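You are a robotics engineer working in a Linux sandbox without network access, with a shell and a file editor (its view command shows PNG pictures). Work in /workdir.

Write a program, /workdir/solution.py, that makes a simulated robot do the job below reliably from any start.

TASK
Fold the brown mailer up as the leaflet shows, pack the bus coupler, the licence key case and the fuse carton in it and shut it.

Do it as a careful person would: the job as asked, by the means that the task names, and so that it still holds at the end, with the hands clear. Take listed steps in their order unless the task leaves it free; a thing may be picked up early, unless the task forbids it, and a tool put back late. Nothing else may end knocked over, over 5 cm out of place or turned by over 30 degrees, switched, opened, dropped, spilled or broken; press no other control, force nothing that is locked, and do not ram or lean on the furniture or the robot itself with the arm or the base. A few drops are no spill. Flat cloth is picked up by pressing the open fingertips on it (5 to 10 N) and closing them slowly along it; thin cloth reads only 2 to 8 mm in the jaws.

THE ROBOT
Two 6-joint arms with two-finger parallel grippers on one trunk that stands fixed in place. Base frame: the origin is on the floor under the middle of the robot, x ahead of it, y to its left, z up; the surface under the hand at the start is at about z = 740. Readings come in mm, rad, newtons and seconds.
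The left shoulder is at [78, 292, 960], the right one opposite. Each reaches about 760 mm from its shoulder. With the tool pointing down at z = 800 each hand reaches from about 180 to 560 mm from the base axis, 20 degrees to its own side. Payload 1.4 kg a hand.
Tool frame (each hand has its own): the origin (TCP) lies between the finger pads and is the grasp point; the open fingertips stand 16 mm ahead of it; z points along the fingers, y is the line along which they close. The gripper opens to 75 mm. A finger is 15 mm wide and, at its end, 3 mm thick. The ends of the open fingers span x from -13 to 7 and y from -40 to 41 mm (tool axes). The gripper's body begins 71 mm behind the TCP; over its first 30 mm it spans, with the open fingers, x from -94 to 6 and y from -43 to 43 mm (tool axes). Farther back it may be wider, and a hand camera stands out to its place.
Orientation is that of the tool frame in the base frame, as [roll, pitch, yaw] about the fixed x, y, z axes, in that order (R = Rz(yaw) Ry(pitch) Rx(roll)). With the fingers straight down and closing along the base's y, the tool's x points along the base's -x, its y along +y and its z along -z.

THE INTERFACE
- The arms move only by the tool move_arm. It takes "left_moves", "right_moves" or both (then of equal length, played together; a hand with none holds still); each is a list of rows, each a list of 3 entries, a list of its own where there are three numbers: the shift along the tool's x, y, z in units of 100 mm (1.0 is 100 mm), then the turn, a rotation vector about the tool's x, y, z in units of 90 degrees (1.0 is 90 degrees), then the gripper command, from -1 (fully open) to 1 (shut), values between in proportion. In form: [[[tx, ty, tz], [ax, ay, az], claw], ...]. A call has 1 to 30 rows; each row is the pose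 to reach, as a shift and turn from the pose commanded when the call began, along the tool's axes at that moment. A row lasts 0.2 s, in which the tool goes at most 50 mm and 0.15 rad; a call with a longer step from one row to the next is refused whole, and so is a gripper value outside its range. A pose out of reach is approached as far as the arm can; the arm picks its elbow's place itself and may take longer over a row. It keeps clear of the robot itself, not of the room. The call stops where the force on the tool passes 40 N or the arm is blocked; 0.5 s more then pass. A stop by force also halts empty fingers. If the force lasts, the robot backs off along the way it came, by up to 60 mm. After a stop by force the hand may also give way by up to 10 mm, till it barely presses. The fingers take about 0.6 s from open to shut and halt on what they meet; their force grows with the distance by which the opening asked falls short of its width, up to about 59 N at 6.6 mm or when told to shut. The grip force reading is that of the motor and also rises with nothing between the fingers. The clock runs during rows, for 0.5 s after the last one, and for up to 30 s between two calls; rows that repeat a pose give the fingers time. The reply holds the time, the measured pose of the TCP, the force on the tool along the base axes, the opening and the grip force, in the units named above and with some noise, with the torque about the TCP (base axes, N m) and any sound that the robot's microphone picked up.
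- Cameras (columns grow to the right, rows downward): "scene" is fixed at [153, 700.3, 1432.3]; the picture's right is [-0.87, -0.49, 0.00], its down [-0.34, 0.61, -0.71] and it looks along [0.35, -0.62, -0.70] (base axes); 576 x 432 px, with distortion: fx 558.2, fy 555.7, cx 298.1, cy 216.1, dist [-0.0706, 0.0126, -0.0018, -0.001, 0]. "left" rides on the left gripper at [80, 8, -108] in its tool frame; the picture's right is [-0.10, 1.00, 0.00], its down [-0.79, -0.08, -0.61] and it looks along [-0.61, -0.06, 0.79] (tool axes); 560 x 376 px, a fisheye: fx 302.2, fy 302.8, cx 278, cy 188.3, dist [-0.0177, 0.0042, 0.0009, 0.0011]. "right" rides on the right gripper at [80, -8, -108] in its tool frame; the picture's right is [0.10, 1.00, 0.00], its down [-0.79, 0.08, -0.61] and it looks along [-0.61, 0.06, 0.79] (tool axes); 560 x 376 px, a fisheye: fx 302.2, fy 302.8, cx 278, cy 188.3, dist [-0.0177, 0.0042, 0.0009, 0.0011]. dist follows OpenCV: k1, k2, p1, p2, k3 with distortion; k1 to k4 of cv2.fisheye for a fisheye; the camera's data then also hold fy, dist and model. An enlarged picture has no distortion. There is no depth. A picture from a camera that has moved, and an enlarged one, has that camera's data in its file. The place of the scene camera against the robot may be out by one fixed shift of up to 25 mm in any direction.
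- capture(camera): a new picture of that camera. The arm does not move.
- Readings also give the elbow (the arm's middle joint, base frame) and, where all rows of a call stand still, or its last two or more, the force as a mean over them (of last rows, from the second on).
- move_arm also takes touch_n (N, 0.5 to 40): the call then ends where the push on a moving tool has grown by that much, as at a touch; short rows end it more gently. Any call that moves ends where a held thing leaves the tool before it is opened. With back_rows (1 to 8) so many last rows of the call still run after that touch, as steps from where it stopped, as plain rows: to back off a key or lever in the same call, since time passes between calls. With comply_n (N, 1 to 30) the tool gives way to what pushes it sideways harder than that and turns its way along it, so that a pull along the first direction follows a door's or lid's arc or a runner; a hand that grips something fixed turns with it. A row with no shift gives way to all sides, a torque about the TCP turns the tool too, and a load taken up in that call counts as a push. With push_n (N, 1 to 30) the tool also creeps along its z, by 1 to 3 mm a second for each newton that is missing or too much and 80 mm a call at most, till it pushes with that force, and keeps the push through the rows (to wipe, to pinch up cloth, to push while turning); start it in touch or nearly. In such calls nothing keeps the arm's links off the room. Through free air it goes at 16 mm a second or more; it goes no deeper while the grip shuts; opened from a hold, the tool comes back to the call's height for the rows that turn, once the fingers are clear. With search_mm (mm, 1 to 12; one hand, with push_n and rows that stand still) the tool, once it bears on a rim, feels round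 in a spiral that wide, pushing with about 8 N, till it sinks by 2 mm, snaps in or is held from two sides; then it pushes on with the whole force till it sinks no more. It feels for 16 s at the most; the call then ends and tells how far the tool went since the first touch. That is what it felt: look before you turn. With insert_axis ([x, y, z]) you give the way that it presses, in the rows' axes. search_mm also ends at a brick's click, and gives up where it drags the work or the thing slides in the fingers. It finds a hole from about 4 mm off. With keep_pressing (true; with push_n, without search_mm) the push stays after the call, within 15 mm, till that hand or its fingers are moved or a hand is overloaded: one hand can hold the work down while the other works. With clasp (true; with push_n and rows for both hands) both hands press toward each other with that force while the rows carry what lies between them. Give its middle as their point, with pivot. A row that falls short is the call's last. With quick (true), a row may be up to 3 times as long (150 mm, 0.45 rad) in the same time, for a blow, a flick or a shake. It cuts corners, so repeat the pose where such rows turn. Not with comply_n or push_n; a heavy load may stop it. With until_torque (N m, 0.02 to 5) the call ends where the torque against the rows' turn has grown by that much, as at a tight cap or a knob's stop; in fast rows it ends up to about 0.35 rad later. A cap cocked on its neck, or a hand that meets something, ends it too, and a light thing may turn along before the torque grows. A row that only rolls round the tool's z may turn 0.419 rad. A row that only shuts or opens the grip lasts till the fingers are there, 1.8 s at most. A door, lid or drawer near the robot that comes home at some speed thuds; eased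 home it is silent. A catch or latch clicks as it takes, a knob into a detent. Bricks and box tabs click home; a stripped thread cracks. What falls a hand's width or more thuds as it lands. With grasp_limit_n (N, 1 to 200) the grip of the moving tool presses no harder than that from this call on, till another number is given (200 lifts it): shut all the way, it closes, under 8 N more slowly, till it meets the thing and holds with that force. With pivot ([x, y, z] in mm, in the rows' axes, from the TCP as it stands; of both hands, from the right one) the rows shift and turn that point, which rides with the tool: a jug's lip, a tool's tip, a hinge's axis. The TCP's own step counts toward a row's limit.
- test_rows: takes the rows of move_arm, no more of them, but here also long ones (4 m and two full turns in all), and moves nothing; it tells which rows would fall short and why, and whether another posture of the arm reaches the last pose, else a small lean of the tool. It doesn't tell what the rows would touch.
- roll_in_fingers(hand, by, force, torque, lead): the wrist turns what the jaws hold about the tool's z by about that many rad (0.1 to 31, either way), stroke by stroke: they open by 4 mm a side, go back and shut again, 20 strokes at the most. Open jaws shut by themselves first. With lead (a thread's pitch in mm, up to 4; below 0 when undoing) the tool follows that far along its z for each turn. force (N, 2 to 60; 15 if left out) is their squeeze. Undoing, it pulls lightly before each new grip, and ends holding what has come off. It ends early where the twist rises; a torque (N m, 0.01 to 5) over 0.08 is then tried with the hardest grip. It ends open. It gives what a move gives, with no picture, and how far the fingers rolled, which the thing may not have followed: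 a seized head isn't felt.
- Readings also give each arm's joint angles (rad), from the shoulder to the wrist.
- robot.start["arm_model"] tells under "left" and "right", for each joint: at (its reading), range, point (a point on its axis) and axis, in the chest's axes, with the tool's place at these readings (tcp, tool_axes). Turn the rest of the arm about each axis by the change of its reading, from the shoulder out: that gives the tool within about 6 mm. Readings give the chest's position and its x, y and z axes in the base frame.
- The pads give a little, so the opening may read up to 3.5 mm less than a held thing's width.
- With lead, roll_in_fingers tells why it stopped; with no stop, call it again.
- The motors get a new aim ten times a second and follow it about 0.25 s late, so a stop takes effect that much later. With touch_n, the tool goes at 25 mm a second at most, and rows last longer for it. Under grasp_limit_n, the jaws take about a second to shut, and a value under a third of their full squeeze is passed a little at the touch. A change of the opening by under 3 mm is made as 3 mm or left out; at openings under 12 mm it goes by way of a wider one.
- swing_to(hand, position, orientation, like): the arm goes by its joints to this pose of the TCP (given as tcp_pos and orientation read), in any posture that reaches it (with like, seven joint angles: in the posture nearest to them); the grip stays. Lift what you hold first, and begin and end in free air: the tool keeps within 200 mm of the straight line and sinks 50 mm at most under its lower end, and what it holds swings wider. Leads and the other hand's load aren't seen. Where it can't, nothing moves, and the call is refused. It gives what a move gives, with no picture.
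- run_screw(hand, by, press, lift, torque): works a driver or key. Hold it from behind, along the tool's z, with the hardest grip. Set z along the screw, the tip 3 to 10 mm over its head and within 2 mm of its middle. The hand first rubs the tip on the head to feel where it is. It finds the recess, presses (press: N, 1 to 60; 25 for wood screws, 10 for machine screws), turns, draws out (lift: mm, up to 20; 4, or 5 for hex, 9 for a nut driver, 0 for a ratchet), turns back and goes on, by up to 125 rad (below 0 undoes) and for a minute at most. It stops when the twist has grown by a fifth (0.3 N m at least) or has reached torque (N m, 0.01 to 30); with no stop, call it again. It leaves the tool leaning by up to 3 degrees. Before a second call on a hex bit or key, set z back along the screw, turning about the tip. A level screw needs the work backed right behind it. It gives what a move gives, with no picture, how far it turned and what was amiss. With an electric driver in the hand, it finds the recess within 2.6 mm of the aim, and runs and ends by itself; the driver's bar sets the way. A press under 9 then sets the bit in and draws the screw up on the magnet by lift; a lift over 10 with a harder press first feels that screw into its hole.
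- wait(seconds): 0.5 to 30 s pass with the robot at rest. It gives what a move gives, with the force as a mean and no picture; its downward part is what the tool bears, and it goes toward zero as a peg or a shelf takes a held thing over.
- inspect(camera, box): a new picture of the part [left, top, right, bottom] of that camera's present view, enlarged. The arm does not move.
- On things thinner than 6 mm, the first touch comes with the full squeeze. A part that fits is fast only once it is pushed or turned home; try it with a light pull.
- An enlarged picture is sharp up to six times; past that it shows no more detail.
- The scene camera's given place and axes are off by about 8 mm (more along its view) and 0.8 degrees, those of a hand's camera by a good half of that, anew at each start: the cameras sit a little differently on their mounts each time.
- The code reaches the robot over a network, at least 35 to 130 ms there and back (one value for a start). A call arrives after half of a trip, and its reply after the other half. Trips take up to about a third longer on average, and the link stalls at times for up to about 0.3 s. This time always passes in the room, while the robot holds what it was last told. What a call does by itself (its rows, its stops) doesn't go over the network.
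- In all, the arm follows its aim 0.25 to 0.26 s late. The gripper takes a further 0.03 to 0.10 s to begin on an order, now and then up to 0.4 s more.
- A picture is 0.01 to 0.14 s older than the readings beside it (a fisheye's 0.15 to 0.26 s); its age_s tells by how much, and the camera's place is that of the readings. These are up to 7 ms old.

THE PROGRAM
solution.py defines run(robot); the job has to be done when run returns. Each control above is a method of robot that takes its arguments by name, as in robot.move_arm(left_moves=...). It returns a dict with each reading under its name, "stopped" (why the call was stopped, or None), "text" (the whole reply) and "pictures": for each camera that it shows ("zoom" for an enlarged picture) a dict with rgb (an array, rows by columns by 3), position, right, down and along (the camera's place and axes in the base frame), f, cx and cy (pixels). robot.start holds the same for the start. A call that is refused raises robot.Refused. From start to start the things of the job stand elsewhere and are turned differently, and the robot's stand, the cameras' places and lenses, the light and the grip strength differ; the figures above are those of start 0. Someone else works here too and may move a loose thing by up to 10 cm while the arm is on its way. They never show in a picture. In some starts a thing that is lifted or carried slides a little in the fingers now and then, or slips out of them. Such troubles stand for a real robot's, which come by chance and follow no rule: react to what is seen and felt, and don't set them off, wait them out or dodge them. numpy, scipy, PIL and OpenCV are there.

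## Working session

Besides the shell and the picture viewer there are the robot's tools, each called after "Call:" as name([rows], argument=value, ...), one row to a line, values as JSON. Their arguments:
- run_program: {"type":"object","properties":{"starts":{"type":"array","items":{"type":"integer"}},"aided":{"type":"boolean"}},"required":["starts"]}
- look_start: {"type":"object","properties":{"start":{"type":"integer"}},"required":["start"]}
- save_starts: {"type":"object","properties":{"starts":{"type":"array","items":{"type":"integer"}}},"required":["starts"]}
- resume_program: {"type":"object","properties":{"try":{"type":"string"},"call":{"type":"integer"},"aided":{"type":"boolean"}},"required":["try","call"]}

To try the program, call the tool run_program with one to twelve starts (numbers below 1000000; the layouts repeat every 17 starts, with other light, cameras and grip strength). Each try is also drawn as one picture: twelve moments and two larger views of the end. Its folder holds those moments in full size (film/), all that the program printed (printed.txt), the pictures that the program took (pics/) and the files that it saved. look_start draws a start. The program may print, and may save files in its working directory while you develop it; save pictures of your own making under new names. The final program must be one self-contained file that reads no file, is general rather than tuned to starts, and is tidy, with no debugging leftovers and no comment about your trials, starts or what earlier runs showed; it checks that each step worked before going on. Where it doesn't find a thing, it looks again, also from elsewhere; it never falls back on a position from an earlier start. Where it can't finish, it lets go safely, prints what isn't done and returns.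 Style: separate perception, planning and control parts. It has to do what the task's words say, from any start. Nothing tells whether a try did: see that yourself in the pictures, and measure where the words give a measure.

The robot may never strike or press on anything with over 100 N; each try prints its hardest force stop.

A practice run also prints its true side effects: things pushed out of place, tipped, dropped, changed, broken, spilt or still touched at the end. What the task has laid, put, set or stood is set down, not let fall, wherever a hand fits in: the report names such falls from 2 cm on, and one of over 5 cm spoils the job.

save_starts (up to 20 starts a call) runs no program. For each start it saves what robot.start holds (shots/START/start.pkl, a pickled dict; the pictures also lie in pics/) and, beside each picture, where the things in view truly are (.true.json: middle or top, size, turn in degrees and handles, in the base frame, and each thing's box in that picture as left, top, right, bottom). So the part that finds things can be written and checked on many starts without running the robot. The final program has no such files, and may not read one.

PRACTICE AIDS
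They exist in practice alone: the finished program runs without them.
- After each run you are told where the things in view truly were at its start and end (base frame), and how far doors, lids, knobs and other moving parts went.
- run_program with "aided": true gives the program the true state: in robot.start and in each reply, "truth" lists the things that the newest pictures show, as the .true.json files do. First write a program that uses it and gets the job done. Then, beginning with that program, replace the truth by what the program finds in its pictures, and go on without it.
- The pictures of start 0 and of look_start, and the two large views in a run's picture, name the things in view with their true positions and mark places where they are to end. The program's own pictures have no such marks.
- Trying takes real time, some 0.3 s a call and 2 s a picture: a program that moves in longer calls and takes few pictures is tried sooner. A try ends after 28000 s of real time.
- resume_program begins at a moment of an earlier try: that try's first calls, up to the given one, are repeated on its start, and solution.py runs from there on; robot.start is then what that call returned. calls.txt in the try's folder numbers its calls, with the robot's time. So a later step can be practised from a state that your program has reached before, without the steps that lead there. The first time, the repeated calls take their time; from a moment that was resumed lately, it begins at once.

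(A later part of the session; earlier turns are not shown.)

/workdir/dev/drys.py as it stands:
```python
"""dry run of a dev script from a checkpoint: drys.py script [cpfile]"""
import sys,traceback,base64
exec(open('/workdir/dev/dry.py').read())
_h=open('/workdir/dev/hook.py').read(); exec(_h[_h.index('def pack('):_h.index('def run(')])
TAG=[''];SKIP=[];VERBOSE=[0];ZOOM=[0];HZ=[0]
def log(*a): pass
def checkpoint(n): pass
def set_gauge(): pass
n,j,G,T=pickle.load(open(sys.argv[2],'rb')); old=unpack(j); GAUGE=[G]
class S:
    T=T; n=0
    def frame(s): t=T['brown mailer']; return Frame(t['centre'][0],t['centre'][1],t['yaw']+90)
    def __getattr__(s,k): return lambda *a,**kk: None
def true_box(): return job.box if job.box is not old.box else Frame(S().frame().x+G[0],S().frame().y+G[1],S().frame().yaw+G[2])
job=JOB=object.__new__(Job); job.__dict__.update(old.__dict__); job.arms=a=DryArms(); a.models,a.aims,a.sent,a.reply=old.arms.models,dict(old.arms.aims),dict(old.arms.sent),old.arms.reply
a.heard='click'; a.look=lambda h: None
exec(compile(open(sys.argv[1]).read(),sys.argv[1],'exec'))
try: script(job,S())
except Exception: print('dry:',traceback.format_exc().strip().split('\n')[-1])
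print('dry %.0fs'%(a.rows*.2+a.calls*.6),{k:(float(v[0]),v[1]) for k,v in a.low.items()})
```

```bash
cd /workdir; cat src/g_job.py
```

```text
# ======================================================================================
# The job
# ======================================================================================

class Job:
    def __init__(self, robot):
        self.arms = Arms(robot)
        self.box = self.room = self.route = None
        self.angles = dict.fromkeys(PANELS, 0.0)
        self.things = {}
        self.groups, self.frames, self.touches = [], [], []

    # ---- looking ---------------------------------------------------------------------

    def go_home(self, *hands):
        self.arms.swing(**{hand: home_pose(hand) for hand in hands or HANDS})

    def look_from(self, hand, pose):
        self.arms.swing(rest=2, **{hand: pose})
        return self.arms.look(hand)

    def find_blank(self):
        self.go_home()
        self.arms.swing(rest=2, **{hand: survey_poses(hand)[0] for hand in HANDS})
        views = [self.arms.look(hand) for hand in HANDS]
        guess = search_blank(views)
        for view in views:
            sighting = sight_blank(view, guess)
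            if sighting:
                self.box = blank_frame(view, sighting)
        if self.box is None:
            raise Failure("the flat mailer was not found")
        self.go_home()

    def learn_arms(self):
        group = []
        for hand in HANDS:
            for pose in calibration_poses(hand, self.box):
                if self.arms.models[hand].reaches(pose):
                    group.append(sight_blank(self.look_from(hand, pose), self.box))
            self.go_home(hand)
        self.note_sightings(group, self.box)
        self.feel_blank()

    def note_sightings(self, group, frame):
        self.groups.append([sighting for sighting in group if sighting])
        self.frames.append(frame)
        self.recalibrate()

    def recalibrate(self):
        models, self.frames = calibrate(self.groups, self.frames, self.touches)
        self.arms.adopt(models)
        self.box = self.frames[-1]

    def feel_blank(self):
        """Both hands come down on the blank, which tells the true height of the fingertips."""
        grip = Frame(self.box.x, self.box.y, np.clip(wrap(self.box.yaw, 90), -30, 30))
        self.arms.swing(**drag_poses(grip, 90))
        self.arms.move(**drag_poses(grip, 20))
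        for height in (2, -3, -8, -13):
            self.arms.move(step=8, **{hand: pressing(pose, 4) for hand, pose in drag_poses(grip, height).items()})
            if all(self.arms.push(hand)[2] < -3.5 for hand in HANDS):
                break
        self.touches = [(hand, self.arms.read_tip(hand), TABLE_Z + CARD) for hand in HANDS]
        self.lift_off(*HANDS)
        self.recalibrate()

    def look_at_blank(self, guess):
        group = []
        for hand in HANDS:
            view = self.look_from(hand, overview_pose(hand, guess))
            group.append(sight_blank(view, guess) or sight_blank(view, search_blank([view])))
            self.go_home(hand)
            if group[-1]:
                guess = blank_frame(view, group[-1])
        self.note_sightings(group, guess)

    def survey(self, *hands):
        views = []
        for poses in zip(*map(survey_poses, hands)):
            self.arms.swing(rest=2, **dict(zip(hands, poses)))
            views += [self.arms.look(hand) for hand in hands]
        self.go_home(*hands)
        return views

    def find_things(self, *names):
        views = self.survey(*HANDS)
        for name in names:
            self.things[name] = find_thing(name, views, TableMap(3.0))
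            if self.things[name] is None:
                raise Failure(f"the {name} was not found")
        return views

    def look_round(self):
        self.room = Room(self.find_things(*THINGS), self.box, self.things)
        self.route = plan_route(self.room, self.box)

    def approach(self, name, hand, hover):
        """Brings a hand over a thing and looks again; tells whether the thing lies about where it was expected."""
        expected = self.things[name]
        place = find_thing(name, [self.look_from(hand, hover)], TableMap.around(expected))
        if place is None:
            self.go_home(hand)
            self.find_things(name)
            return False
        self.things[name] = place
        return np.linalg.norm(place.origin - expected.origin) < 25 and abs(wrap(place.yaw - expected.yaw, 180)) < 15

    def observe(self, hand, **folded):
        self.angles.update(folded)

    # ---- making room -----------------------------------------------------------------

    def mailer_points(self):
        return np.vstack(placed_plates(self.box, self.angles))

    def places_for(self, name, keep_clear):
        place = self.things[name]
        others = [thing_rim(*thing) for thing in self.things.items() if thing[0] != name]
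        return parking_places(self.room, nearer_hand(place), place, np.vstack([self.mailer_points(), *others]), keep_clear)

    def tow(self, name, goal):
        """The fingertips press on a thing and draw it over the table."""
        arms, hand = self.arms, nearer_hand(self.things[name])
        if self.approach(name, hand, over_thing(hand, self.things[name])):
            start = self.things[name]
            pull = (goal.origin - start.origin) / max(np.linalg.norm(goal.origin - start.origin), 1)
            arms.move(**{hand: tow_pose(hand, start, 45)})
            arms.move(step=8, **{hand: [tow_pose(hand, start, THING_HEIGHT, down) for down in (0, 4)]})
            arms.move(step=10, **{hand: [tow_pose(hand, place, THING_HEIGHT, 4, pull) for place in way(start, goal, count=5)]})
            self.lift_off(hand)
            self.things[name] = goal
            self.approach(name, hand, over_thing(hand, goal))
        self.go_home(hand)

    def clear_way(self):
        swept = swept_points(self.box, self.route).reshape(-1, 3)
        for name in THINGS:
            for margin in (25, 18, 12, 6):
                if distances(thing_rim(name, self.things[name]), swept).min() > margin:
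                    break
                self.tow(name, self.places_for(name, swept)[0])

    # ---- sliding the blank -----------------------------------------------------------

    def slide_blank(self, goal):
        for _ in range(8):
            turn, shift = wrap(goal.yaw - self.box.yaw), (goal.origin - self.box.origin)[:2]
            if abs(turn) < 7 and np.linalg.norm(shift) < 20:
                return
            share = 1 / np.ceil(max(abs(turn) / 56, np.linalg.norm(shift) / 130))
            self.look_at_blank(self.drag(share * turn, share * shift))
        raise Failure("the blank could not be turned")

    def drag(self, turn, shift):
        arms, box = self.arms, self.box
        stroke = 1.38 * turn + 5 * np.sign(turn)
        start, end = Frame(box.x, box.y, -stroke / 2), Frame(box.x + shift[0], box.y + shift[1], stroke / 2)
        arms.swing(**drag_poses(start, 90))
        arms.move(step=15, **{hand: [raised(pose, 10), pressing(pose, 4)] for hand, pose in drag_poses(start, CARD).items()})
        arms.move(step=9, **drag_stroke(start, end))
        self.lift_off(*HANDS)
        self.go_home()
        return Frame(end.x, end.y, box.yaw + turn)

    # ---- holding and lifting ---------------------------------------------------------

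    def press(self, hand, pose, down=12):
        self.arms.swing(**{hand: backed_off(raised(pose, 40), 130)})
        self.arms.move(**{hand: [backed_off(raised(pose, 12), 30), raised(pose, 12)]})
        self.arms.move(step=10, **{hand: [pose, pressing(pose, down)]})

    def lift_off(self, *hands):
        tips = {hand: self.arms.tip(hand) for hand in hands}
        self.arms.move(step=15, **{hand: [tip, raised(tip, 10)] for hand, tip in tips.items()})
        self.arms.move(**{hand: [backed_off(raised(tip, 10), 30), backed_off(raised(tip, 40), 100)]
                          for hand, tip in tips.items()})

    def catch_edge(self, flap):
        """Presses one corner of the fingertips against the edge of a flat flap.

        Returns a function that gives the pose which holds that edge at an angle.
        """
        arms, hand = self.arms, flap.hand

        def beside(out, up, inward=0.0, upward=0.0):
            return flap.cornered(flap.at(flap.length + out, up, 3, inward, upward), *LIFTING_CORNER)

        arms.swing(**{hand: flap.at(flap.length + 14, 100, 5)})
        arms.move(**{hand: beside(12, 12)})
        arms.move(step=8, **{hand: beside(12, -1, upward=-5)})
        table = flap.locate(arms.tip(hand))[1]
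        arms.move(step=6, **{hand: [beside(12, table), beside(2, table, flap.preload), beside(2, table, flap.preload, -6)]})
        edge = flap.locate(arms.tip(hand))[0]

        def holding(angle, load, axes=LIFTING_CORNER):
            return raised(flap.cornered(flap.around(edge, angle, 0, 1.5, load, flap.preload), *axes), table)

        return holding

    def scoop(self, flap, height, load):
        """Drags the edge of a long flap up by friction and rolls the fingertips under it.

        The far corner of the fingertips lifts; tilting then brings their near corner below the card.
        """
        holding = self.catch_edge(flap)
        lift = [(0, 3, 10, -10), (0.07, 3, 10, -10), (0.2, 3, 10, -10), (0.33, 3, 10, -10), (0.5, 3, -26, -10),
                (0.65, 28, -26, -5), (0.85, 52, -24, 0), (1, 70, -22, 0)]
        path = [holding(np.degrees(np.arcsin(share * height / flap.length)), load, axes) for share, *axes in lift]
        self.arms.move(step=12, turn=6, **{flap.hand: path})

    def crease(self, flap, leans, start, top=170, radius=52):
        """With the fingertips behind a flap, folds it over, waits for it to set and lets it back gently."""
        def on_flap(angle, share=1.0):
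            return flap.around(radius, angle, np.interp(angle, *leans), 4,
                               share * crease_moment(flap.width, angle) / radius)

        self.arms.move(step=12, **{flap.hand: [on_flap(a) for a in range(start, top + 1, 5)]})
        self.arms.wait(8)
        self.arms.move(step=10, **{flap.hand: [on_flap(a, np.interp(a, (0.47 * top, 0.85 * top), (0, 1)))
                                               for a in np.linspace(top, 0.38 * top, top // 12)]})

    # ---- the leaflet's steps ---------------------------------------------------------

    def turn_sideways(self):
        self.slide_blank(self.route.via)
        self.slide_blank(self.route.sideways)

    def raise_back(self):
        arms, work = self.arms, self.box.turned(-90)
        chain = Flap("left", work, BASE_X, TUCK_END - BASE_X, 2 * EAR_Y)
        self.press("right", work.pose(0, -28, CARD, tool_axes(0, -50)), 16)
        self.scoop(chain, 60, 0.3)
        arms.move(step=10, left=[chain.around(radius, a, 70, 4, crease_moment(chain.width, a) / radius)
                                 for radius, a in ((170, 26), (135, 40), (90, 48))])
        self.crease(chain, ((55, 100), (70, 45)), 55)
        arms.move(left=[chain.at(70, 45, 60), chain.at(200, 110, 30)])
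        self.go_home("left")
        self.lift_off("right")
        self.go_home("right")

    def raise_front(self):
        """A flat front wall is too short to be dragged up: tipping the blank back by its lid lets the fingertips under it."""
        arms, work = self.arms, self.box.turned(-90)
        wall = Flap("right", work, BASE_X, WALL, 2 * EAR_Y, along=-20)
        before_lid, hold = work.pose(-20, 10, 185, tool_axes(-25)), work.pose(-25, 24, CARD, tool_axes(-10))
        arms.swing(right=wall.at(WALL + 60, 80, 50))
        arms.move(left=[*round_lid(work), before_lid], right=wall.at(WALL + 18, 8, 62))
        arms.move(step=14, left=work.pose(-20, 150, 185, tool_axes(-25)))
        arms.move(step=15, right=wall.at(WALL - 24, 7, 62))
        arms.move(step=14, left=before_lid)
        arms.move(left=[work.pose(-45, 10, 100, tool_axes(-10)), raised(hold, 15)])
        arms.move(step=10, left=[hold, pressing(hold, 25)])
        arms.move(step=10, right=wall.around(52, 12, 62, 4))
        self.crease(wall, ((55, 90, 140), (62, 45, 55)), 20, 150, 54)
        arms.move(right=[wall.at(70, 60, 40), wall.at(130, 130, 20)])
        self.go_home("right")
        arms.move(step=15, left=[arms.tip("left"), raised(hold, 12)])
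        arms.move(left=[work.pose(-45, 10, 100, tool_axes(-10)), *reversed(round_lid(work))])
        self.go_home("left")

    def grip_front(self, hand, along):
        box = self.box
        self.arms.move(**{hand: [front_grip(hand, box, 14, along, 110, 60), front_grip(hand, box, 14, along, 46, 60)]})
        self.arms.move(step=4, rest=2, squeeze=200, **{hand: front_grip(hand, box, 2, along, 46, 0)})

    def hold_front(self, hand, along):
        self.arms.swing(**{hand: front_grip(hand, self.box, 20, along + 100, 160, 60)})
        self.grip_front(hand, along)
        self.arms.move(step=10, **{hand: front_grip(hand, self.box, 2, along, 46, 0, 15)})

    def leave_front(self, hand):
        tip = self.arms.tip(hand)
        along, box = SIDE[hand] * self.box.to_local(tip.p)[1], self.box
        self.arms.move(step=10, **{hand: tip._replace(gap=0.0)})
        self.arms.move(step=3, rest=2, **{hand: shifted(tip, -8 * box.R[:, 0])._replace(gap=45.0)})
        self.arms.move(**{hand: [front_grip(hand, box, 10, along, 115, 45), front_grip(hand, box, 20, along + 100, 160, 45)]})
        self.go_home(hand)

    def turn_ahead(self, goal):
        """The left hand takes the standing front wall, slides the mailer to a frame and holds it down there."""
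        self.arms.move(left=round_lid(self.box.turned(-90)))
        self.grip_front("left", 0)
        self.arms.move(turn=4, left=[front_grip("left", frame, 2, 0, 46, 0, 2) for frame in way(self.box, goal)])
        self.arms.move(step=10, left=front_grip("left", goal, 2, 0, 46, 0, 15))
        self.box = goal

    def fold_ear(self, hand, end):
        arms, ear = self.arms, Ear(hand, self.box, end, 75 if end > 0 else 88)
        start = shifted(ear.behind(0), (24 if end > 0 else -16) * self.box.R[:, 0])
        outside = shifted(start, 50 * SIDE[hand] * self.box.R[:, 1])
        arms.swing(**{hand: raised(outside, 70)})
        arms.move(**{hand: [outside, start]})
        arms.move(step=10, **{hand: [ear.behind(a) for a in range(0, 151, 10)]})
        arms.wait(6)
        arms.move(step=8, **{hand: [ear.behind(a, np.interp(a, (85, 145), (0, 1))) for a in range(140, 59, -10)]})
        arms.move(**{hand: backed_off(ear.behind(60, 0), 70)})

    def nudge_back(self, hand):
        """A crease sticks where it is left, within some degrees: this leaves the back wall as upright as it will stay."""
        path = [behind_back(hand, self.box, a) for a in (52, 75, 88, 98, 90, 82, 72, 52)]
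        outside = shifted(path[0], 85 * SIDE[hand] * self.box.R[:, 1])
        self.arms.swing(**{hand: raised(outside, 30)})
        self.arms.move(**{hand: [outside, path[0]]})
        self.arms.move(step=7, **{hand: path[1:]})
        self.arms.move(**{hand: [outside, raised(outside, 30)]})

    def raise_side(self, hand):
        """The other hand, which holds the front wall, tilts the mailer so that the fingertips get under the flap."""
        arms, holder = self.arms, OTHER[hand]
        flap = Flap(hand, self.box, BASE_Y, FLAP_END - BASE_Y, 2 * BASE_X, along=-25)
        hold = arms.aims[holder]
        level = hold._replace(force=np.zeros(3))
        arms.swing(**{hand: flap.at(flap.length + 40, 80, 55)})
        arms.move(step=8, turn=2, **{holder: [level, tilted(level, self.box, hand, 12)]})
        arms.move(**{hand: flap.at(flap.length + 20, 28, 55)})
        arms.move(step=15, **{hand: flap.at(flap.length - 24, 28, 55)})
        arms.move(step=8, turn=2, **{holder: [level, hold]})
        arms.move(step=10, **{hand: [flap.around(radius, a, np.interp(a, (15, 45), (55, 66)), 4, 0.9) for radius, a in
                                     ((122, 18), (120, 30), (115, 45), (112, 60), (112, 75), (112, 90))]})

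    def roll_side(self, hand):
        path = [((93, 45), (60, 110), (-2, -1)), ((92, 47), (42, 96), (-2, -1.5)), ((92, 48), (34, 76), (-1, -2)),
                ((91, 45), (38, 56), (0, -2)), ((91, 36), (50, 36), (0, -2)), ((91, 30), (62, 30), (0, -2))]
        self.insist(hand, [straddle(hand, self.box, *points, force=force) for *points, force in path], step=8, turn=5)

    def insist(self, hand, path, **options):
        """A move in which the jaws are meant to close in on what they hold; the other hand keeps its hold."""
        arms, other = self.arms, OTHER[hand]
        hold = arms.aims[other]
        try:
            arms.move(**options, **{hand: path})
        except Slipped:
            arms.move(**options, **{hand: path if isinstance(path, Pose) else path[-1], other: hold})

    def lock_side(self, hand):
        """The jaws bring the tab over its slot; the palm presses on the wall; it clicks home as the jaws ease off."""
        arms, box = self.arms, self.box
        arms.move(step=6, turn=4, **{hand: wall_pinch(hand, box, 30, 29, out=77)})
        arms.heard = ""
        for down in (16, 20, 22):
            self.insist(hand, wall_pinch(hand, box, 32, 13), squeeze=200, rest=4)
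            self.insist(hand, wall_pinch(hand, box, 30, 0), squeeze=10, rest=5)
            self.insist(hand, [wall_pinch(hand, box, 20, 0, 2), wall_pinch(hand, box, 12, 0, down)], step=5)
            self.insist(hand, wall_pinch(hand, box, 12, 13, down), rest=4)
            if "click" in arms.heard:
                break
        self.insist(hand, wall_pinch(hand, box, 28, 13), step=10)
        arms.move(rest=2, squeeze=200, **{hand: wall_pinch(hand, box, 28, 30)})
        arms.move(**{hand: backed_off(wall_pinch(hand, box, 40, 30), 110)})
        return "click" in arms.heard

    def pick(self, name):
        """Tows the thing to where it can be gripped, if need be, and lifts it. Returns the hand and its lean."""
        arms, width = self.arms, THINGS[name].width
        for _ in range(8):
            hand, in_the_way = nearer_hand(self.things[name]), np.vstack([self.mailer_points(), self.room.standing])
            grip = choose_grip(arms.models[hand], self.things[name], in_the_way)
            if grip is None:
                self.tow(name, next(place for place in self.places_for(name, self.mailer_points()) if all(
                    choose_grip(arms.models[hand], place.turned(turn), in_the_way) for turn in (0, -15, 15))))
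            elif self.approach(name, hand, item_grip(grip.place, grip.lean, CARRY_HEIGHT, MAX_GAP)):
                seen, gap = self.things[name], min(width + 26, MAX_GAP)
                place = Frame(seen.x, seen.y, grip.place.yaw + wrap(seen.yaw - grip.place.yaw, 180))
                arms.move(**{hand: item_grip(place, grip.lean, 55, gap)})
                arms.follow(hand, [item_grip(place, grip.lean, up, gap) for up in (36, 22, 4)], 12)
                arms.move(squeeze=25, rest=6, **{hand: arms.aims[hand]._replace(gap=0.0)})
                if abs(arms.opening(hand) - width) < 6:
                    arms.move(step=20, **{hand: item_grip(place, grip.lean, CARRY_HEIGHT, 0)})
                    return hand, grip.lean
                arms.move(squeeze=200, rest=3, **{hand: arms.aims[hand]._replace(gap=MAX_GAP)})
                arms.move(**{hand: item_grip(place, grip.lean, CARRY_HEIGHT, MAX_GAP)})
        raise Failure(f"the {name} could not be picked up")

    def put_in(self, name, hand, lean, floor):
        arms, gap = self.arms, THINGS[name].width + 7

        def at(*place):
            return over_box(hand, self.box, lean, *place)

        arms.swing(**{hand: at(-30, 250, CARRY_HEIGHT)})
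        arms.move(**{hand: [at(-22, 0, CARRY_HEIGHT), at(-2, 0, 100)]})
        arms.move(step=15, **{hand: at(-2, 0, floor + 14)})
        arms.move(step=5, **{hand: at(-2, 0, floor + 4, 0, 3)})
        arms.move(rest=4, squeeze=200, **{hand: at(-2, 0, floor + 4, gap)})
        arms.move(step=20, **{hand: [at(-2, 0, 90, gap), at(-25, 0, CARRY_HEIGHT, gap)]})
        arms.move(**{hand: at(-30, 250, 130, gap)})

    def pack(self, name, floor):
        hand, lean = self.pick(name)
        self.put_in(name, hand, lean, floor)
        del self.things[name]
        return hand

    def clamp_lid(self, hand):
        arms = self.arms
        arms.swing(**{hand: raised(lid_clamp(hand, self.box, 175, 50), 20)})
        arms.move(**{hand: lid_clamp(hand, self.box, 64, 50)})
        arms.move(squeeze=200, rest=4, **{hand: lid_clamp(hand, self.box, 64, 0)})

    def leave_lid(self, hand):
        self.arms.move(rest=3, **{hand: lid_clamp(hand, self.box, 64, 40)})
        self.arms.move(**{hand: lid_clamp(hand, self.box, 170, 40)})

    def fold_wing(self, hand):
        arms, box = self.arms, self.box
        start = shifted(behind_wing(hand, box, 0), 16 * box.R[:, 0])
        outside = shifted(start, 55 * SIDE[hand] * box.R[:, 1])
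        arms.swing(**{hand: raised(outside, 30)})
        arms.move(**{hand: [outside, start]})
        arms.move(step=10, **{hand: [behind_wing(hand, box, a) for a in (*range(0, 150, 10), 152)]})
        arms.wait(6)
        arms.move(step=8, **{hand: [behind_wing(hand, box, a, np.interp(a, (85, 145), (0, 1))) for a in range(140, 59, -10)]})
        arms.move(**{hand: backed_off(behind_wing(hand, box, 60, 0), 70)})

    def fold_tuck(self, hand):
        arms, box = self.arms, self.box
        start = shifted(behind_tuck(hand, box, 0), 16 * box.R[:, 0])
        outside = shifted(start, 80 * SIDE[hand] * box.R[:, 1])
        arms.swing(**{hand: outside})
        arms.move(**{hand: start})
        arms.follow(hand, [behind_tuck(hand, box, a) for a in (10, 18, 24, 32, 45, 60, 75, 90, 100, 108, 110)])
        arms.wait(6)
        arms.move(step=8, **{hand: [behind_tuck(hand, box, a, np.interp(a, (60, 100), (0, 1))) for a in range(100, 39, -10)]})
        arms.move(**{hand: shifted(behind_tuck(hand, box, 40, 0), 110 * SIDE[hand] * box.R[:, 1])})

    def shut_lid(self, hand):
        arms, box = self.arms, self.box
        start = corner_pinch(hand, box, 0, 50, 0, 25)
        arms.swing(**{hand: shifted(raised(start, 30), 60 * SIDE[hand] * box.R[:, 1])})
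        arms.move(**{hand: raised(start, 15)})
        path = [(2, 70, 0, 22), (5, 88, 0, 18), (10, 100, 0, 15), (16, 105, 0, 10), (22, 106, 0, 4), (28, 108, 0, 0), (35, 110, -3),
                (42, 113, -8), (48, 115, -13), (54, 116, -18), (60, 115, -22), (65, 113, -25)]
        arms.follow(hand, [corner_pinch(hand, box, *step) for step in path], 15)
        self.press_lid(OTHER[hand], hand)

    def press_lid(self, hand, pincher):
        """One hand takes the lid over from the one that pinches it, and presses it home."""
        arms, box = self.arms, self.box
        arms.swing(**{hand: backed_off(on_lid(hand, box, 66, 20), 80)})
        arms.move(**{hand: on_lid(hand, box, 66, 15)})
        arms.move(step=5, **{hand: on_lid(hand, box, 68, 0, 2.5)})
        released = arms.tip(pincher)._replace(gap=MAX_GAP)
        arms.move(step=3, **{pincher: released})
        arms.move(**{pincher: [backed_off(released, 25), shifted(backed_off(released, 70), 60 * SIDE[pincher] * box.R[:, 1])]})
        arms.move(step=5, **{hand: [on_lid(hand, box, lid, 0, down) for lid, down in ((78, 3), (88, 3), (92, 4), (94, 8))]})
        arms.wait(5)
        arms.move(step=3, **{hand: [on_lid(hand, box, 90), on_lid(hand, box, 90, 12)]})
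        arms.move(**{hand: backed_off(on_lid(hand, box, 90, 40), 80)})
        self.go_home()
```

```bash
cd /workdir; cat dev/s1.py; cat dev/hook.py; cat dev/build.py; cat dev/o.sh
```

```text
def name_of(n):
    n=n[13:].replace('wall top','top').replace('lid wing','wing').replace(' wall','').replace(' flap',''); return n
def true_angles(spy): return {name_of(n):t['now'] for n,t in spy.T.items() if 'now' in t}
def script(job,spy):
    a=job.arms
    def observe(hand,tag):
        s=SIDE[hand]; b=job.box; TAG[0]=tag
        for p in (overview_pose(hand,b),WORLD.pose(b.x-60,s*200,200,tool_axes(-10,s*22,-s*65),75.),WORLD.pose(b.x+10,s*230,190,tool_axes(0,s*35,-s*95),75.)): job.look_from(hand,p)
        job.go_home(hand); TAG[0]=''
        if GAUGE[0]: job.box=true_box(); job.angles.update(true_angles(spy))
        log(tag,'n',spy.n,'t %.0f'%a.reply['time'],job.box,spy.angles())
    def things(): log({n.split()[-1]:(job.things[n],spy.T[n]['centre'][:2],spy.T[n]['yaw']) for n in job.things})
    job.find_blank(); job.learn_arms(); job.go_home(); TAG[0]='survey'; job.look_round(); log(job.box,job.route); things(); TAG[0]='tow'
    job.clear_way(); things(); TAG[0]=''
    job.turn_sideways(); set_gauge(); log([len(g) for g in job.groups]); checkpoint('side')
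    job.raise_back(); observe('right','back'); checkpoint('back')
    job.raise_front(); observe('right','front'); checkpoint('front')
    job.turn_ahead(job.route.ahead); observe('right','ahead'); checkpoint('ahead')
    job.fold_ear('right',1); job.go_home('right'); observe('right','rbe'); job.fold_ear('right',-1); job.go_home('right'); job.leave_front('left'); observe('right','rfe')
    job.hold_front('right',50); observe('left','swap')
    job.fold_ear('left',1); job.fold_ear('left',-1); job.nudge_back('left'); job.go_home('left'); observe('left','ears'); checkpoint('ears')
    job.raise_side('left'); job.roll_side('left'); log(spy.angles(),job.lock_side('left')); job.go_home('left'); job.leave_front('right'); observe('left','left')
    job.hold_front('left',40); observe('right','swap2'); checkpoint('swap2'); job.nudge_back('right')
    job.raise_side('right'); job.roll_side('right'); log(spy.angles(),job.lock_side('right')); job.go_home('right'); job.leave_front('left'); observe('right','sides'); checkpoint('sides')
    for i,n in enumerate(THINGS):
        TAG[0]='pick'; h=job.pack(n,CARD+16*i); job.go_home(h); observe(h,'in%d'%i); log(n,job.box.to_local(spy.T[n]['centre']))
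    checkpoint('packed')
    job.clamp_lid('left'); job.fold_wing('right'); job.fold_tuck('right'); job.go_home('right'); job.leave_lid('left'); job.go_home('left'); observe('left','tuck'); checkpoint('tuck')
    job.hold_front('right',50); job.fold_wing('left'); job.leave_front('right'); job.go_home('left'); observe('right','flaps'); checkpoint('flaps')
    job.shut_lid('right'); observe('right','shut'); checkpoint('shut')

# ---------------- dev harness
import pickle,base64,builtins,traceback
np.set_printoptions(suppress=True,precision=1,linewidth=220)
_out=open('out.txt','w')
def log(*a): builtins.print(*a,file=_out,flush=True)
SHORT={'front wall':'F','back wall':'B','lid':'L','tuck flap':'T'}
SKIP=[]
class Spy:
    def __init__(s,robot,n=0): s.r=robot; s.n=n; s.start=robot.start; s.T={}; s.scene=None; s.take(robot.start); s.L=[]
    def take(s,r):
        for t in r.get('truth',[]): s.T[t['name']]=t
        s.fresh={t['name'] for t in r.get('truth',[])}
    def __getattr__(s,k):
        f=getattr(s.r,k)
        if not callable(f) or k=='Refused': return f
        def g(**a):
            r=f(**a); s.n+=1; s.take(r); s.reply=r
            if k=='move_arm': s.L.append((s.n,{k:v for k,v in r.items() if k!='pictures'}))
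            return r
        return g
    def angles(s,skip=SKIP):
        return ' '.join('%s=%.0f'%(SHORT.get(n[13:],''.join(w[0] for w in n.split()[2:])),t['now']) for n,t in sorted(s.T.items()) if 'now' in t and abs(t['now'])>1.5 and n in s.fresh and not any(k in n for k in skip))
    def frame(s):
        t=s.T['brown mailer']; return Frame(t['centre'][0],t['centre'][1],t['yaw']+90)
    def zoom(s,p,half):
        if s.scene is None: s.scene=s.capture(camera='scene')['pictures']['scene']
        c=s.scene; d=np.asarray(p)-c['position']; z=d@c['along']; x,y=d@c['right']/z,d@c['down']/z
        k=1+c['dist'][0]*(x*x+y*y); u,v=c['cx']+c['f']*x*k,c['cy']+c['fy']*y*k; w=half*c['f']/z
        H,W=c['rgb'].shape[:2]; u=np.clip(u,w,W-w); v=np.clip(v,w*.75,H-w*.75)
        s.inspect(camera='scene',box=[int(u-w),int(v-w*.75),int(u+w),int(v+w*.75)])
VERBOSE=[False]; ZOOM=[None]; GAUGE=[None]; HZ=[None]
_play=Arms._play
WANT={}
def AIM(self,h,rows): return WANT[h].p
_move,_swing=Arms.move,Arms.swing
def spy_move(self,*a,**k):
    WANT.update({h:(k[h] if isinstance(k[h],Pose) else k[h][-1]) for h in HANDS if h in k}); return _move(self,*a,**k)
def spy_swing(self,*a,**k):
    WANT.update({h:k[h] for h in HANDS if h in k}); return _swing(self,*a,**k)
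Arms.move,Arms.swing=spy_move,spy_swing
def spy_play(self,rows,rest,**o):
    try: _play(self,rows,rest,**o)
    finally:
        r=self.robot
        if r.L: r.L[-1][1]['cmd']={h:inverse(h,*self.sent[h])[0] for h in HANDS}
        if VERBOSE[0] and JOB.box:
            f=JOB.box; m=r.T.get('brown mailer')
            s=' '.join('%s %s d%s F%s'%(h[0],np.round(f.to_local(self.tip(h).p)).astype(int),np.round(f.R.T@(self.tip(h).p-AIM(self,h,rows))).astype(int),np.round(f.R.T@self.push(h),1))+(' g%.0f/%.0f'%(rows[h][-1].gap,self.opening(h)) if self.opening(h)>1 else '') for h in rows)
            snd=[l for l in self.reply['text'].split('\n') if any(w in l for w in ('sound','click','hear','thud','stopped','short'))]
            log(r.n,s,'|',r.angles(),'|',m and '%s %.0f'%(np.round(f.to_local(m['centre'])).astype(int),wrap(m['yaw']+90-f.yaw))+(' tilt %s'%m['tilt'] if m['tilt'] else ''),*snd)
        if ZOOM[0] and JOB.box and min(self.tip(h).p[2] for h in rows)<TABLE_Z+ZOOM[0][2]: r.zoom(JOB.box.to_world(ZOOM[0][0]),ZOOM[0][1])
        if HZ[0]:
            h,w=HZ[0]; r.inspect(camera=h,box=[max(0,278-w),max(0,164-int(w*.75)),min(560,278+w),min(376,164+int(w*.75))]) if w else r.capture(camera=h)
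Arms._play=spy_play
_look=Arms.look
LOOKS=[]; TAG=['']
def spy_look(self,hand):
    r=self.robot; v=_look(self,hand)
    LOOKS.append(dict(tag=TAG[0],n=r.n,hand=hand,pic={**r.reply['pictures'][hand],'rgb':cv2.imencode('.png',r.reply['pictures'][hand]['rgb'])[1]},tip=self.read_tip(hand),errors=self.models[hand].errors,gap=self.opening(hand),
        other=tuple(self.tip(OTHER[hand])),T={k:dict(t) for k,t in r.T.items()},fresh=set(r.fresh),gauge=GAUGE[0],box=JOB.box and (JOB.box.x,JOB.box.y,JOB.box.yaw)))
    return v
Arms.look=spy_look
def true_box():
    """truth in the calibrated gauge"""
    t=JOB.arms.robot.frame(); g=GAUGE[0]
    return Frame(t.x+g[0],t.y+g[1],t.yaw+g[2])
def set_gauge():
    t=JOB.arms.robot.frame(); b=JOB.box; GAUGE[0]=(b.x-t.x,b.y-t.y,wrap(b.yaw-t.yaw)); log('gauge',np.array(GAUGE[0]))
def checkpoint(name):
    a=JOB.arms; r=a.robot; a.robot=None; rep=a.reply; a.reply={k:v for k,v in rep.items() if k not in('pictures','truth')}; a.heard=''
    pickle.dump((r.n,pack(JOB),GAUGE[0],r.T),open('cp_%s.pkl'%name,'wb')); a.robot=r; a.reply=rep
    log('== checkpoint',name,'call',r.n,'t=%.0f'%rep['time'],JOB.box,r.T.get('brown mailer') and r.frame(),r.angles())
def pack(o):
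    if isinstance(o,tuple) and hasattr(o,'_fields'): return ('@t',type(o).__name__,[pack(v) for v in o])
    if isinstance(o,(list,tuple)): return ('@l',isinstance(o,list),[pack(v) for v in o])
    if isinstance(o,dict): return {k:pack(v) for k,v in o.items()}
    if hasattr(o,'__dict__') and type(o).__name__ in globals(): return None if type(o).__name__=='View' else ('@o',type(o).__name__,pack(o.__dict__))
    return o
def unpack(o):
    if isinstance(o,dict): return {k:unpack(v) for k,v in o.items()}
    if isinstance(o,tuple):
        if o[0]=='@t': return globals()[o[1]](*map(unpack,o[2]))
        if o[0]=='@l': return (list if o[1] else tuple)(map(unpack,o[2]))
        x=object.__new__(globals()[o[1]]); x.__dict__=unpack(o[2]); return x
    return o
def run(robot):
    global JOB
    spy=Spy(robot); JOB=Job(spy)
    if STATE:
        n,j,GAUGE[0],T=pickle.loads(base64.b64decode(STATE)); old=unpack(j); JOB.arms.__dict__.update({k:v for k,v in old.arms.__dict__.items() if k!='robot'})
        JOB.__dict__.update({k:v for k,v in old.__dict__.items() if k!='arms'}); spy.n=n; spy.T={**T,**spy.T}
    try: script(JOB,spy)
    except Exception: log(traceback.format_exc()[-900:])
    pickle.dump(spy.L,open('log.pkl','wb')); pickle.dump(LOOKS,open('looks.pkl','wb'))
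"""build.py script.py [RUN[_startS] checkpoint]"""
import sys,glob,base64,pickle
src=''.join(open(f).read() for f in sorted(glob.glob('/workdir/src/[a-h]_*.py')))
state=None
if len(sys.argv)>2:
    f=sorted(glob.glob('/workdir/runs/%s*/cp_%s.pkl'%(sys.argv[2].zfill(3),sys.argv[3])))[0]; b=open(f,'rb').read(); state=base64.b64encode(b).decode()
    print('resume',f.split('/')[3],pickle.loads(b)[0])
out=src+open('/workdir/dev/hook.py').read()+'\nSTATE=%r\n'%state+open(sys.argv[1]).read()
compile(out,'s','exec'); open('/workdir/solution.py','w').write(out)
if len(sys.argv)>2:
    import subprocess; sys.stdout.flush(); subprocess.run(['python3','/workdir/dev/drys.py',sys.argv[1],f])
#!/bin/bash
# last run's log, short
cd /workdir; for d in $(ls -d runs/$(ls runs | tail -1 | cut -c1-3)*); do echo $d; cat $d/out.txt | cut -c1-${1:-150} | grep -v ' 23[0-9]\] d'; done
```

```bash
cd /workdir; cat src/a_base.py src/c_mailer.py src/f_control.py
```

```text
"""Folds a roll-end mailer from its flat blank, packs three things in it and shuts it.

Parts: geometry, models of arm and mailer, perception, planning, control, and the job.
Lengths are in mm and angles in degrees, except for joint angles.
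"""
from collections import namedtuple
from itertools import product

import cv2
import numpy as np
from scipy.ndimage import gaussian_filter, map_coordinates
from scipy.spatial import cKDTree
from scipy.spatial.transform import Rotation

HANDS = ("left", "right")
SIDE = {"left": 1, "right": -1}
OTHER = {"left": "right", "right": "left"}
TABLE_Z = 740.0


class Failure(Exception):
    """A step of the job could not be done."""


# ======================================================================================
# Geometry
# ======================================================================================

def vec(*values):
    return np.array(values, float)


def sind(angle):
    return np.sin(np.radians(angle))


def cosd(angle):
    return np.cos(np.radians(angle))


def rot_x(angle):
    c, s = cosd(angle), sind(angle)
    return np.array([[1, 0, 0], [0, c, -s], [0, s, c]])


def rot_y(angle):
    c, s = cosd(angle), sind(angle)
    return np.array([[c, 0, s], [0, 1, 0], [-s, 0, c]])


def rot_z(angle):
    c, s = cosd(angle), sind(angle)
    return np.array([[c, -s, 0], [s, c, 0], [0, 0, 1]])


def from_rotvec(w):
    return cv2.Rodrigues(np.asarray(w, float))[0]


def to_rotvec(R):
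    return Rotation.from_matrix(R).as_rotvec()


def wrap(angle, period=360.0):
    return (angle + period / 2) % period - period / 2


def ramp(values, zero, one):
    return np.clip((values - zero) / (one - zero), 0, 1)


def distances(points, others):
    """For each point, how far the nearest of the others is, seen from above."""
    return cKDTree(others[:, :2]).query(points[..., :2])[0]


DOWN = np.diag([-1.0, 1.0, -1.0])

# The point between the fingertips, the tool's axes, the opening, and the force (N) to exert there.
Pose = namedtuple("Pose", "p R gap force", defaults=(0.0, np.zeros(3)))


def tool_axes(lean_x=0.0, lean_y=0.0, spin=0.0):
    """Fingers down, turned by spin about the vertical, the hand leaning toward +x and +y."""
    return rot_x(-lean_y) @ rot_y(lean_x) @ rot_z(spin) @ DOWN


class Frame:
    """A place and a heading on the table."""

    def __init__(self, x, y, yaw):
        self.x, self.y, self.yaw = float(x), float(y), float(wrap(yaw))
        self.origin = vec(x, y, TABLE_Z)
        self.R = rot_z(yaw)

    def __repr__(self):
        return f"({self.x:.1f}, {self.y:.1f}, {self.yaw:.1f} deg)"

    def turned(self, angle):
        return Frame(self.x, self.y, self.yaw + angle)

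    def to_world(self, points):
        return self.origin + np.asarray(points, float) @ self.R.T

    def to_local(self, points):
        return (np.asarray(points, float) - self.origin) @ self.R

    def pose(self, x, y, z, axes, gap=0.0, force=(0, 0, 0)):
        return Pose(self.to_world((x, y, z)), self.R @ axes, gap, self.R @ force)


WORLD = Frame(0, 0, 0)


# ======================================================================================
# Models of the mailer and of what goes in it
# ======================================================================================
# The mailer's frame lies under the middle of the base: x toward the lid, y along the front wall, z up.

CARD = 3.0
BASE_X, BASE_Y = 51.5, 88.3
WALL = 70.0
EAR_Y = 85.0
TOP_Y, INNER_Y, FLAP_END = 159.3, 166.0, 232.5
LID_X, TUCK_X, TUCK_END = 122.9, 222.0, 284.0
WING_Y = 77.0

Panel = namedtuple("Panel", "parent hinge axis outline")


def mirrored(half):
    """An outline that is symmetric in y, from its half at positive y."""
    return [*half, *[(x, -y) for x, y in half[::-1] if y != 0]]


def make_panels():
    notch = [(-111, 0), (-114, 7.5), (-121.5, 10.5)]
    panels = {
        "base": Panel(None, None, None, mirrored([(-BASE_X, BASE_Y), (BASE_X, BASE_Y)])),
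        "front": Panel("base", (-BASE_X, 0), (0, 1), mirrored([*notch, (-121.5, EAR_Y), (-BASE_X, EAR_Y)])),
        "back": Panel("base", (BASE_X, 0), (0, -1), mirrored([(BASE_X, EAR_Y), (LID_X, EAR_Y)])),
        "lid": Panel("back", (LID_X, 0), (0, -1), mirrored([(LID_X, WING_Y), (TUCK_X, WING_Y)])),
        "tuck": Panel("lid", (TUCK_X, 0), (0, -1),
                      mirrored([(TUCK_X, 72), (262, 72), (273, 69), (281, 61), (TUCK_END, 50)])),
    }
    ear = [(53.8, EAR_Y), (53.8, 127.5), (57.5, 131), (104, 131), (118.5, 106.5), (119.5, EAR_Y)]
    wing = [(123.5, WING_Y), (125.5, 89), (131, 103), (141, 117), (153, 128), (165, 137.5), (192, 137.5),
            (213, WING_Y)]
    flaps = {
        "front ear": ("front", EAR_Y, [(-x, y) for x, y in ear]),
        "back ear": ("back", EAR_Y, ear),
        "wing": ("lid", WING_Y, wing),
        "outer": ("base", BASE_Y, [(-52.5, BASE_Y), (-52.5, TOP_Y), (52.5, TOP_Y), (52.5, BASE_Y)]),
        "top": ("{} outer", TOP_Y, [(-48.5, TOP_Y), (-48.3, INNER_Y), (48.3, INNER_Y), (48.5, TOP_Y)]),
        "inner": ("{} top", INNER_Y, [(-48.3, INNER_Y), (-45.5, FLAP_END), (-10, FLAP_END), (-8, 235.5),
                                      (8, 235.5), (10, FLAP_END), (45.5, FLAP_END), (48.3, INNER_Y)]),
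    }
    for hand, s in SIDE.items():
        for name, (parent, hinge, outline) in flaps.items():
            panels[f"{hand} {name}"] = Panel(parent.format(hand), (0, s * hinge), (s, 0),
                                             [(x, s * y) for x, y in outline])
    return panels


PANELS = make_panels()


def fold(angles):
    """For each panel, the turn and shift that take it from the flat blank to these crease angles."""
    places = {}
    for name, panel in PANELS.items():
        if panel.parent is None:
            places[name] = np.eye(3), np.zeros(3)
            continue
        R, t = places[panel.parent]
        turn = from_rotvec(np.radians(angles.get(name, 0.0)) * vec(*panel.axis, 0))
        hinge = vec(*panel.hinge, CARD / 2)
        places[name] = R @ turn, t + R @ (hinge - turn @ hinge)
    return places


def crease_moment(length, angle):
    """The moment (N mm) that it takes to fold a fresh crease on at angle."""
    return 1.1 * length * np.radians(min(angle, 0.4 * angle + 8))


def rim_points(outline, spacing):
    """Points along an outline, clear of its corners, with the outward normal at each."""
    corners = np.array(outline, float)
    ahead = np.roll(corners, -1, axis=0)
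    sense = np.sign(np.sum(corners[:, 0] * ahead[:, 1] - corners[:, 1] * ahead[:, 0]))
    points, normals = [], []
    for a, b in zip(corners, ahead):
        length = np.linalg.norm(b - a)
        if length > 9:
            count = max(1, int((length - 6) / spacing))
            along = (b - a) / length
            points += [a + along * (3 + (length - 6) * (i + 0.5) / count) for i in range(count)]
            normals += [sense * vec(along[1], -along[0])] * count
    return np.array(points), np.array(normals)


def inside(outline, points):
    """Which of the points lie inside an outline."""
    corners = np.array(outline, float)
    result = np.zeros(len(points), bool)
    for a, b in zip(corners, np.roll(corners, -1, axis=0)):
        if a[1] != b[1]:
            crossing = a[0] + (points[:, 1] - a[1]) * (b[0] - a[0]) / (b[1] - a[1])
            result ^= ((a[1] > points[:, 1]) != (b[1] > points[:, 1])) & (points[:, 0] < crossing)
    return result


def on_blank(points):
    return np.any([inside(panel.outline, points) for panel in PANELS.values()], axis=0)


def blank_rim():
    """Points on the upper rim of the flat blank, with outward normals."""
    points, normals = map(np.vstack, zip(*[rim_points(panel.outline, 4) for panel in PANELS.values()]))
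    free = ~on_blank(points + 2 * normals) & ~on_blank(points + 6 * normals)
    return (np.column_stack([points[free], np.full(free.sum(), CARD)]),
            np.column_stack([normals[free], np.zeros(free.sum())]))


BLANK_RIM = blank_rim()



def plate(outline):
    """Points round both faces of a panel, and the direction of the rim at each (none at the corners)."""
    points, normals = rim_points(outline, 7)
    points, along = np.vstack([points, outline]), np.vstack([normals[:, ::-1] * (1, -1), np.zeros_like(outline)])
    return (np.vstack([np.column_stack([points, np.full(len(points), z)]) for z in (0, CARD)]),
            np.tile(np.column_stack([along, np.zeros(len(along))]), (2, 1)))


PLATES = {name: plate(panel.outline) for name, panel in PANELS.items()}


def placed_plates(box, angles, step=0.0):
    """The plates' points in the base frame, moved along their rims by step."""
    return [box.to_world((PLATES[name][0] + step * PLATES[name][1]) @ R.T + t) for name, (R, t) in fold(angles).items()]


Thing = namedtuple("Thing", "length width tints")
THINGS = {"bus coupler": Thing(78, 46, ["green", "grey"]), "licence key case": Thing(72, 44, ["blue"]),
          "fuse carton": Thing(70, 40, ["yellow"])}
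THING_HEIGHT = 16.0


def thing_rim(name, place):
    x, y = THINGS[name].length / 2, THINGS[name].width / 2
    return place.to_world([(a * x, b * y, 0) for a in np.linspace(-1, 1, 9) for b in np.linspace(-1, 1, 5)])

# ======================================================================================
# Control
# ======================================================================================

class Stopped(Failure):
    """The robot ended a move by itself."""


class Slipped(Stopped):
    """The jaws closed in on what they held."""


class Arms:
    """Moves the fingertips along paths that are given in true coordinates."""
    ROWS_PER_CALL = 30

    def __init__(self, robot):
        self.robot = robot
        self.reply = robot.start
        self.models = {hand: ArmModel(hand) for hand in HANDS}
        self.sent = {hand: self.read_tip(hand) for hand in HANDS}
        self.aims = {hand: self.tip(hand) for hand in HANDS}
        self.heard = ""

    def adopt(self, models):
        self.models = models
        self.aims = {hand: Pose(*models[hand].true_tip(*self.sent[hand]), self.aims[hand].gap) for hand in HANDS}

    def read_tip(self, hand):
        R = Rotation.from_euler("xyz", self.reply[hand + "_orientation"]).as_matrix()
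        return vec(*self.reply[hand + "_tcp_pos"]) + TCP_TO_TIP * R[:, 2], R

    def opening(self, hand):
        return float(np.clip(self.reply[hand + "_gripper_width"], 0, MAX_GAP))

    def tip(self, hand):
        """Where the fingertips are."""
        return Pose(*self.models[hand].true_tip(*self.read_tip(hand)), self.opening(hand))

    def push(self, hand):
        """The force that the fingertips exert, judged by how far the joints have yielded."""
        q = inverse(hand, *self.read_tip(hand))[0]
        return np.linalg.lstsq(give(hand, q), inverse(hand, *self.sent[hand])[0] - q, rcond=None)[0]

    def look(self, hand):
        picture = self.robot.capture(camera=hand)["pictures"][hand]
        return View(picture, self.models[hand], self.read_tip(hand), self.opening(hand))

    def wait(self, seconds):
        self.reply = self.robot.wait(seconds=seconds)

    def move(self, step=30.0, turn=7.0, rest=0, squeeze=None, **paths):
        """Straight through the poses given for each hand, by step mm and turn degrees a row."""
        paths = {hand: [path] if isinstance(path, Pose) else path for hand, path in paths.items()}
        options = {"grasp_limit_n": squeeze} if squeeze else {}
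        self._play({hand: self._subdivide(hand, path, step, turn) for hand, path in paths.items()}, rest, **options)
        self.aims.update({hand: path[-1] for hand, path in paths.items()})

    def swing(self, rest=0, **goals):
        """To a pose by the joints: for long ways through free air."""
        rows = {}
        for hand, goal in goals.items():
            start, end = inverse(hand, *self.sent[hand])[0], self._joints(hand, goal)
            fine = [forward(hand, q) for q in np.linspace(start, end, 21)]
            longest = max(max(np.linalg.norm(a[0] - b[0]) / 38, np.linalg.norm(to_rotvec(a[1].T @ b[1])) / 0.135)
                          for a, b in zip(fine, fine[1:]))
            count = max(1, int(np.ceil(20 * longest)))
            rows[hand] = [Pose(*forward(hand, q), goal.gap) for q in np.linspace(start, end, count + 1)[1:]]
        self._play(rows, rest)
        self.aims.update(goals)

    def settle(self, hand, pose, tolerance=1.5):
        """Takes out what the soft joints leave between a pose in free air and the fingertips."""
        for _ in range(2):
            miss = pose.p - self.tip(hand).p
            if np.linalg.norm(miss) < tolerance or np.linalg.norm(miss) > 12:
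                return
            self.move(**{hand: pose._replace(p=self.aims[hand].p + miss)})

    def follow(self, hand, path, limit=25.0):
        """Along a path against a load: each pose is commanded beyond itself by what the fingertips lagged so far."""
        lead = np.zeros(3)
        for pose in path:
            self.move(step=10, **{hand: shifted(pose, lead)})
            lead = lead + pose.p - self.tip(hand).p
            lead = lead * limit / max(limit, np.linalg.norm(lead))

    def _joints(self, hand, pose):
        q, margin = self.models[hand].joints_for(pose)
        if margin < 0.015:
            raise Failure(f"the {hand} hand does not reach {np.round(pose.p)}")
        return q

    def _subdivide(self, hand, path, step, turn):
        rows, start = [], self.aims[hand]
        for end in path:
            w = to_rotvec(start.R.T @ end.R)
            first, last = (forward(hand, self._joints(hand, pose)) for pose in (start, end))
            count = int(np.ceil(max(np.linalg.norm(last[0] - first[0]) / step,
                                    np.degrees(np.linalg.norm(to_rotvec(first[1].T @ last[1]))) / turn, 1)))
            for t in np.arange(1, count + 1) / count:
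                pose = Pose(start.p + t * (end.p - start.p), start.R @ from_rotvec(t * w),
                            start.gap + t * (end.gap - start.gap), start.force + t * (end.force - start.force))
                rows.append(Pose(*forward(hand, self._joints(hand, pose)), pose.gap))
            start = end
        return rows

    def _play(self, rows, rest, **options):
        count = max(len(path) for path in rows.values()) + rest
        rows = {hand: path + path[-1:] * (count - len(path)) for hand, path in rows.items()}
        for first in range(0, count, self.ROWS_PER_CALL):
            part = {hand: path[first:first + self.ROWS_PER_CALL] for hand, path in rows.items()}
            moves = {hand + "_moves": [self._row(hand, pose) for pose in path] for hand, path in part.items()}
            self.reply = self.robot.move_arm(**moves, **options)
            self.heard += self.reply["text"]
            self.sent.update({hand: path[-1][:2] for hand, path in part.items()})
            if self.reply["stopped"] or "out of reach" in self.reply["text"]:
                self.sent = {hand: self.read_tip(hand) for hand in HANDS}
                self.adopt(self.models)
                reason = self.reply["stopped"] or "a pose was out of reach"
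                raise (Slipped if "left the tool" in reason else Stopped)(reason)

    def _row(self, hand, pose):
        p, R = self.sent[hand]
        shift = R.T @ (pose.p - TCP_TO_TIP * pose.R[:, 2] - p + TCP_TO_TIP * R[:, 2])
        claw = float(np.clip(1 - 2 * pose.gap / MAX_GAP, -1, 1))
        return [(shift / 100).tolist(), (to_rotvec(R.T @ pose.R) / (np.pi / 2)).tolist(), claw]
```

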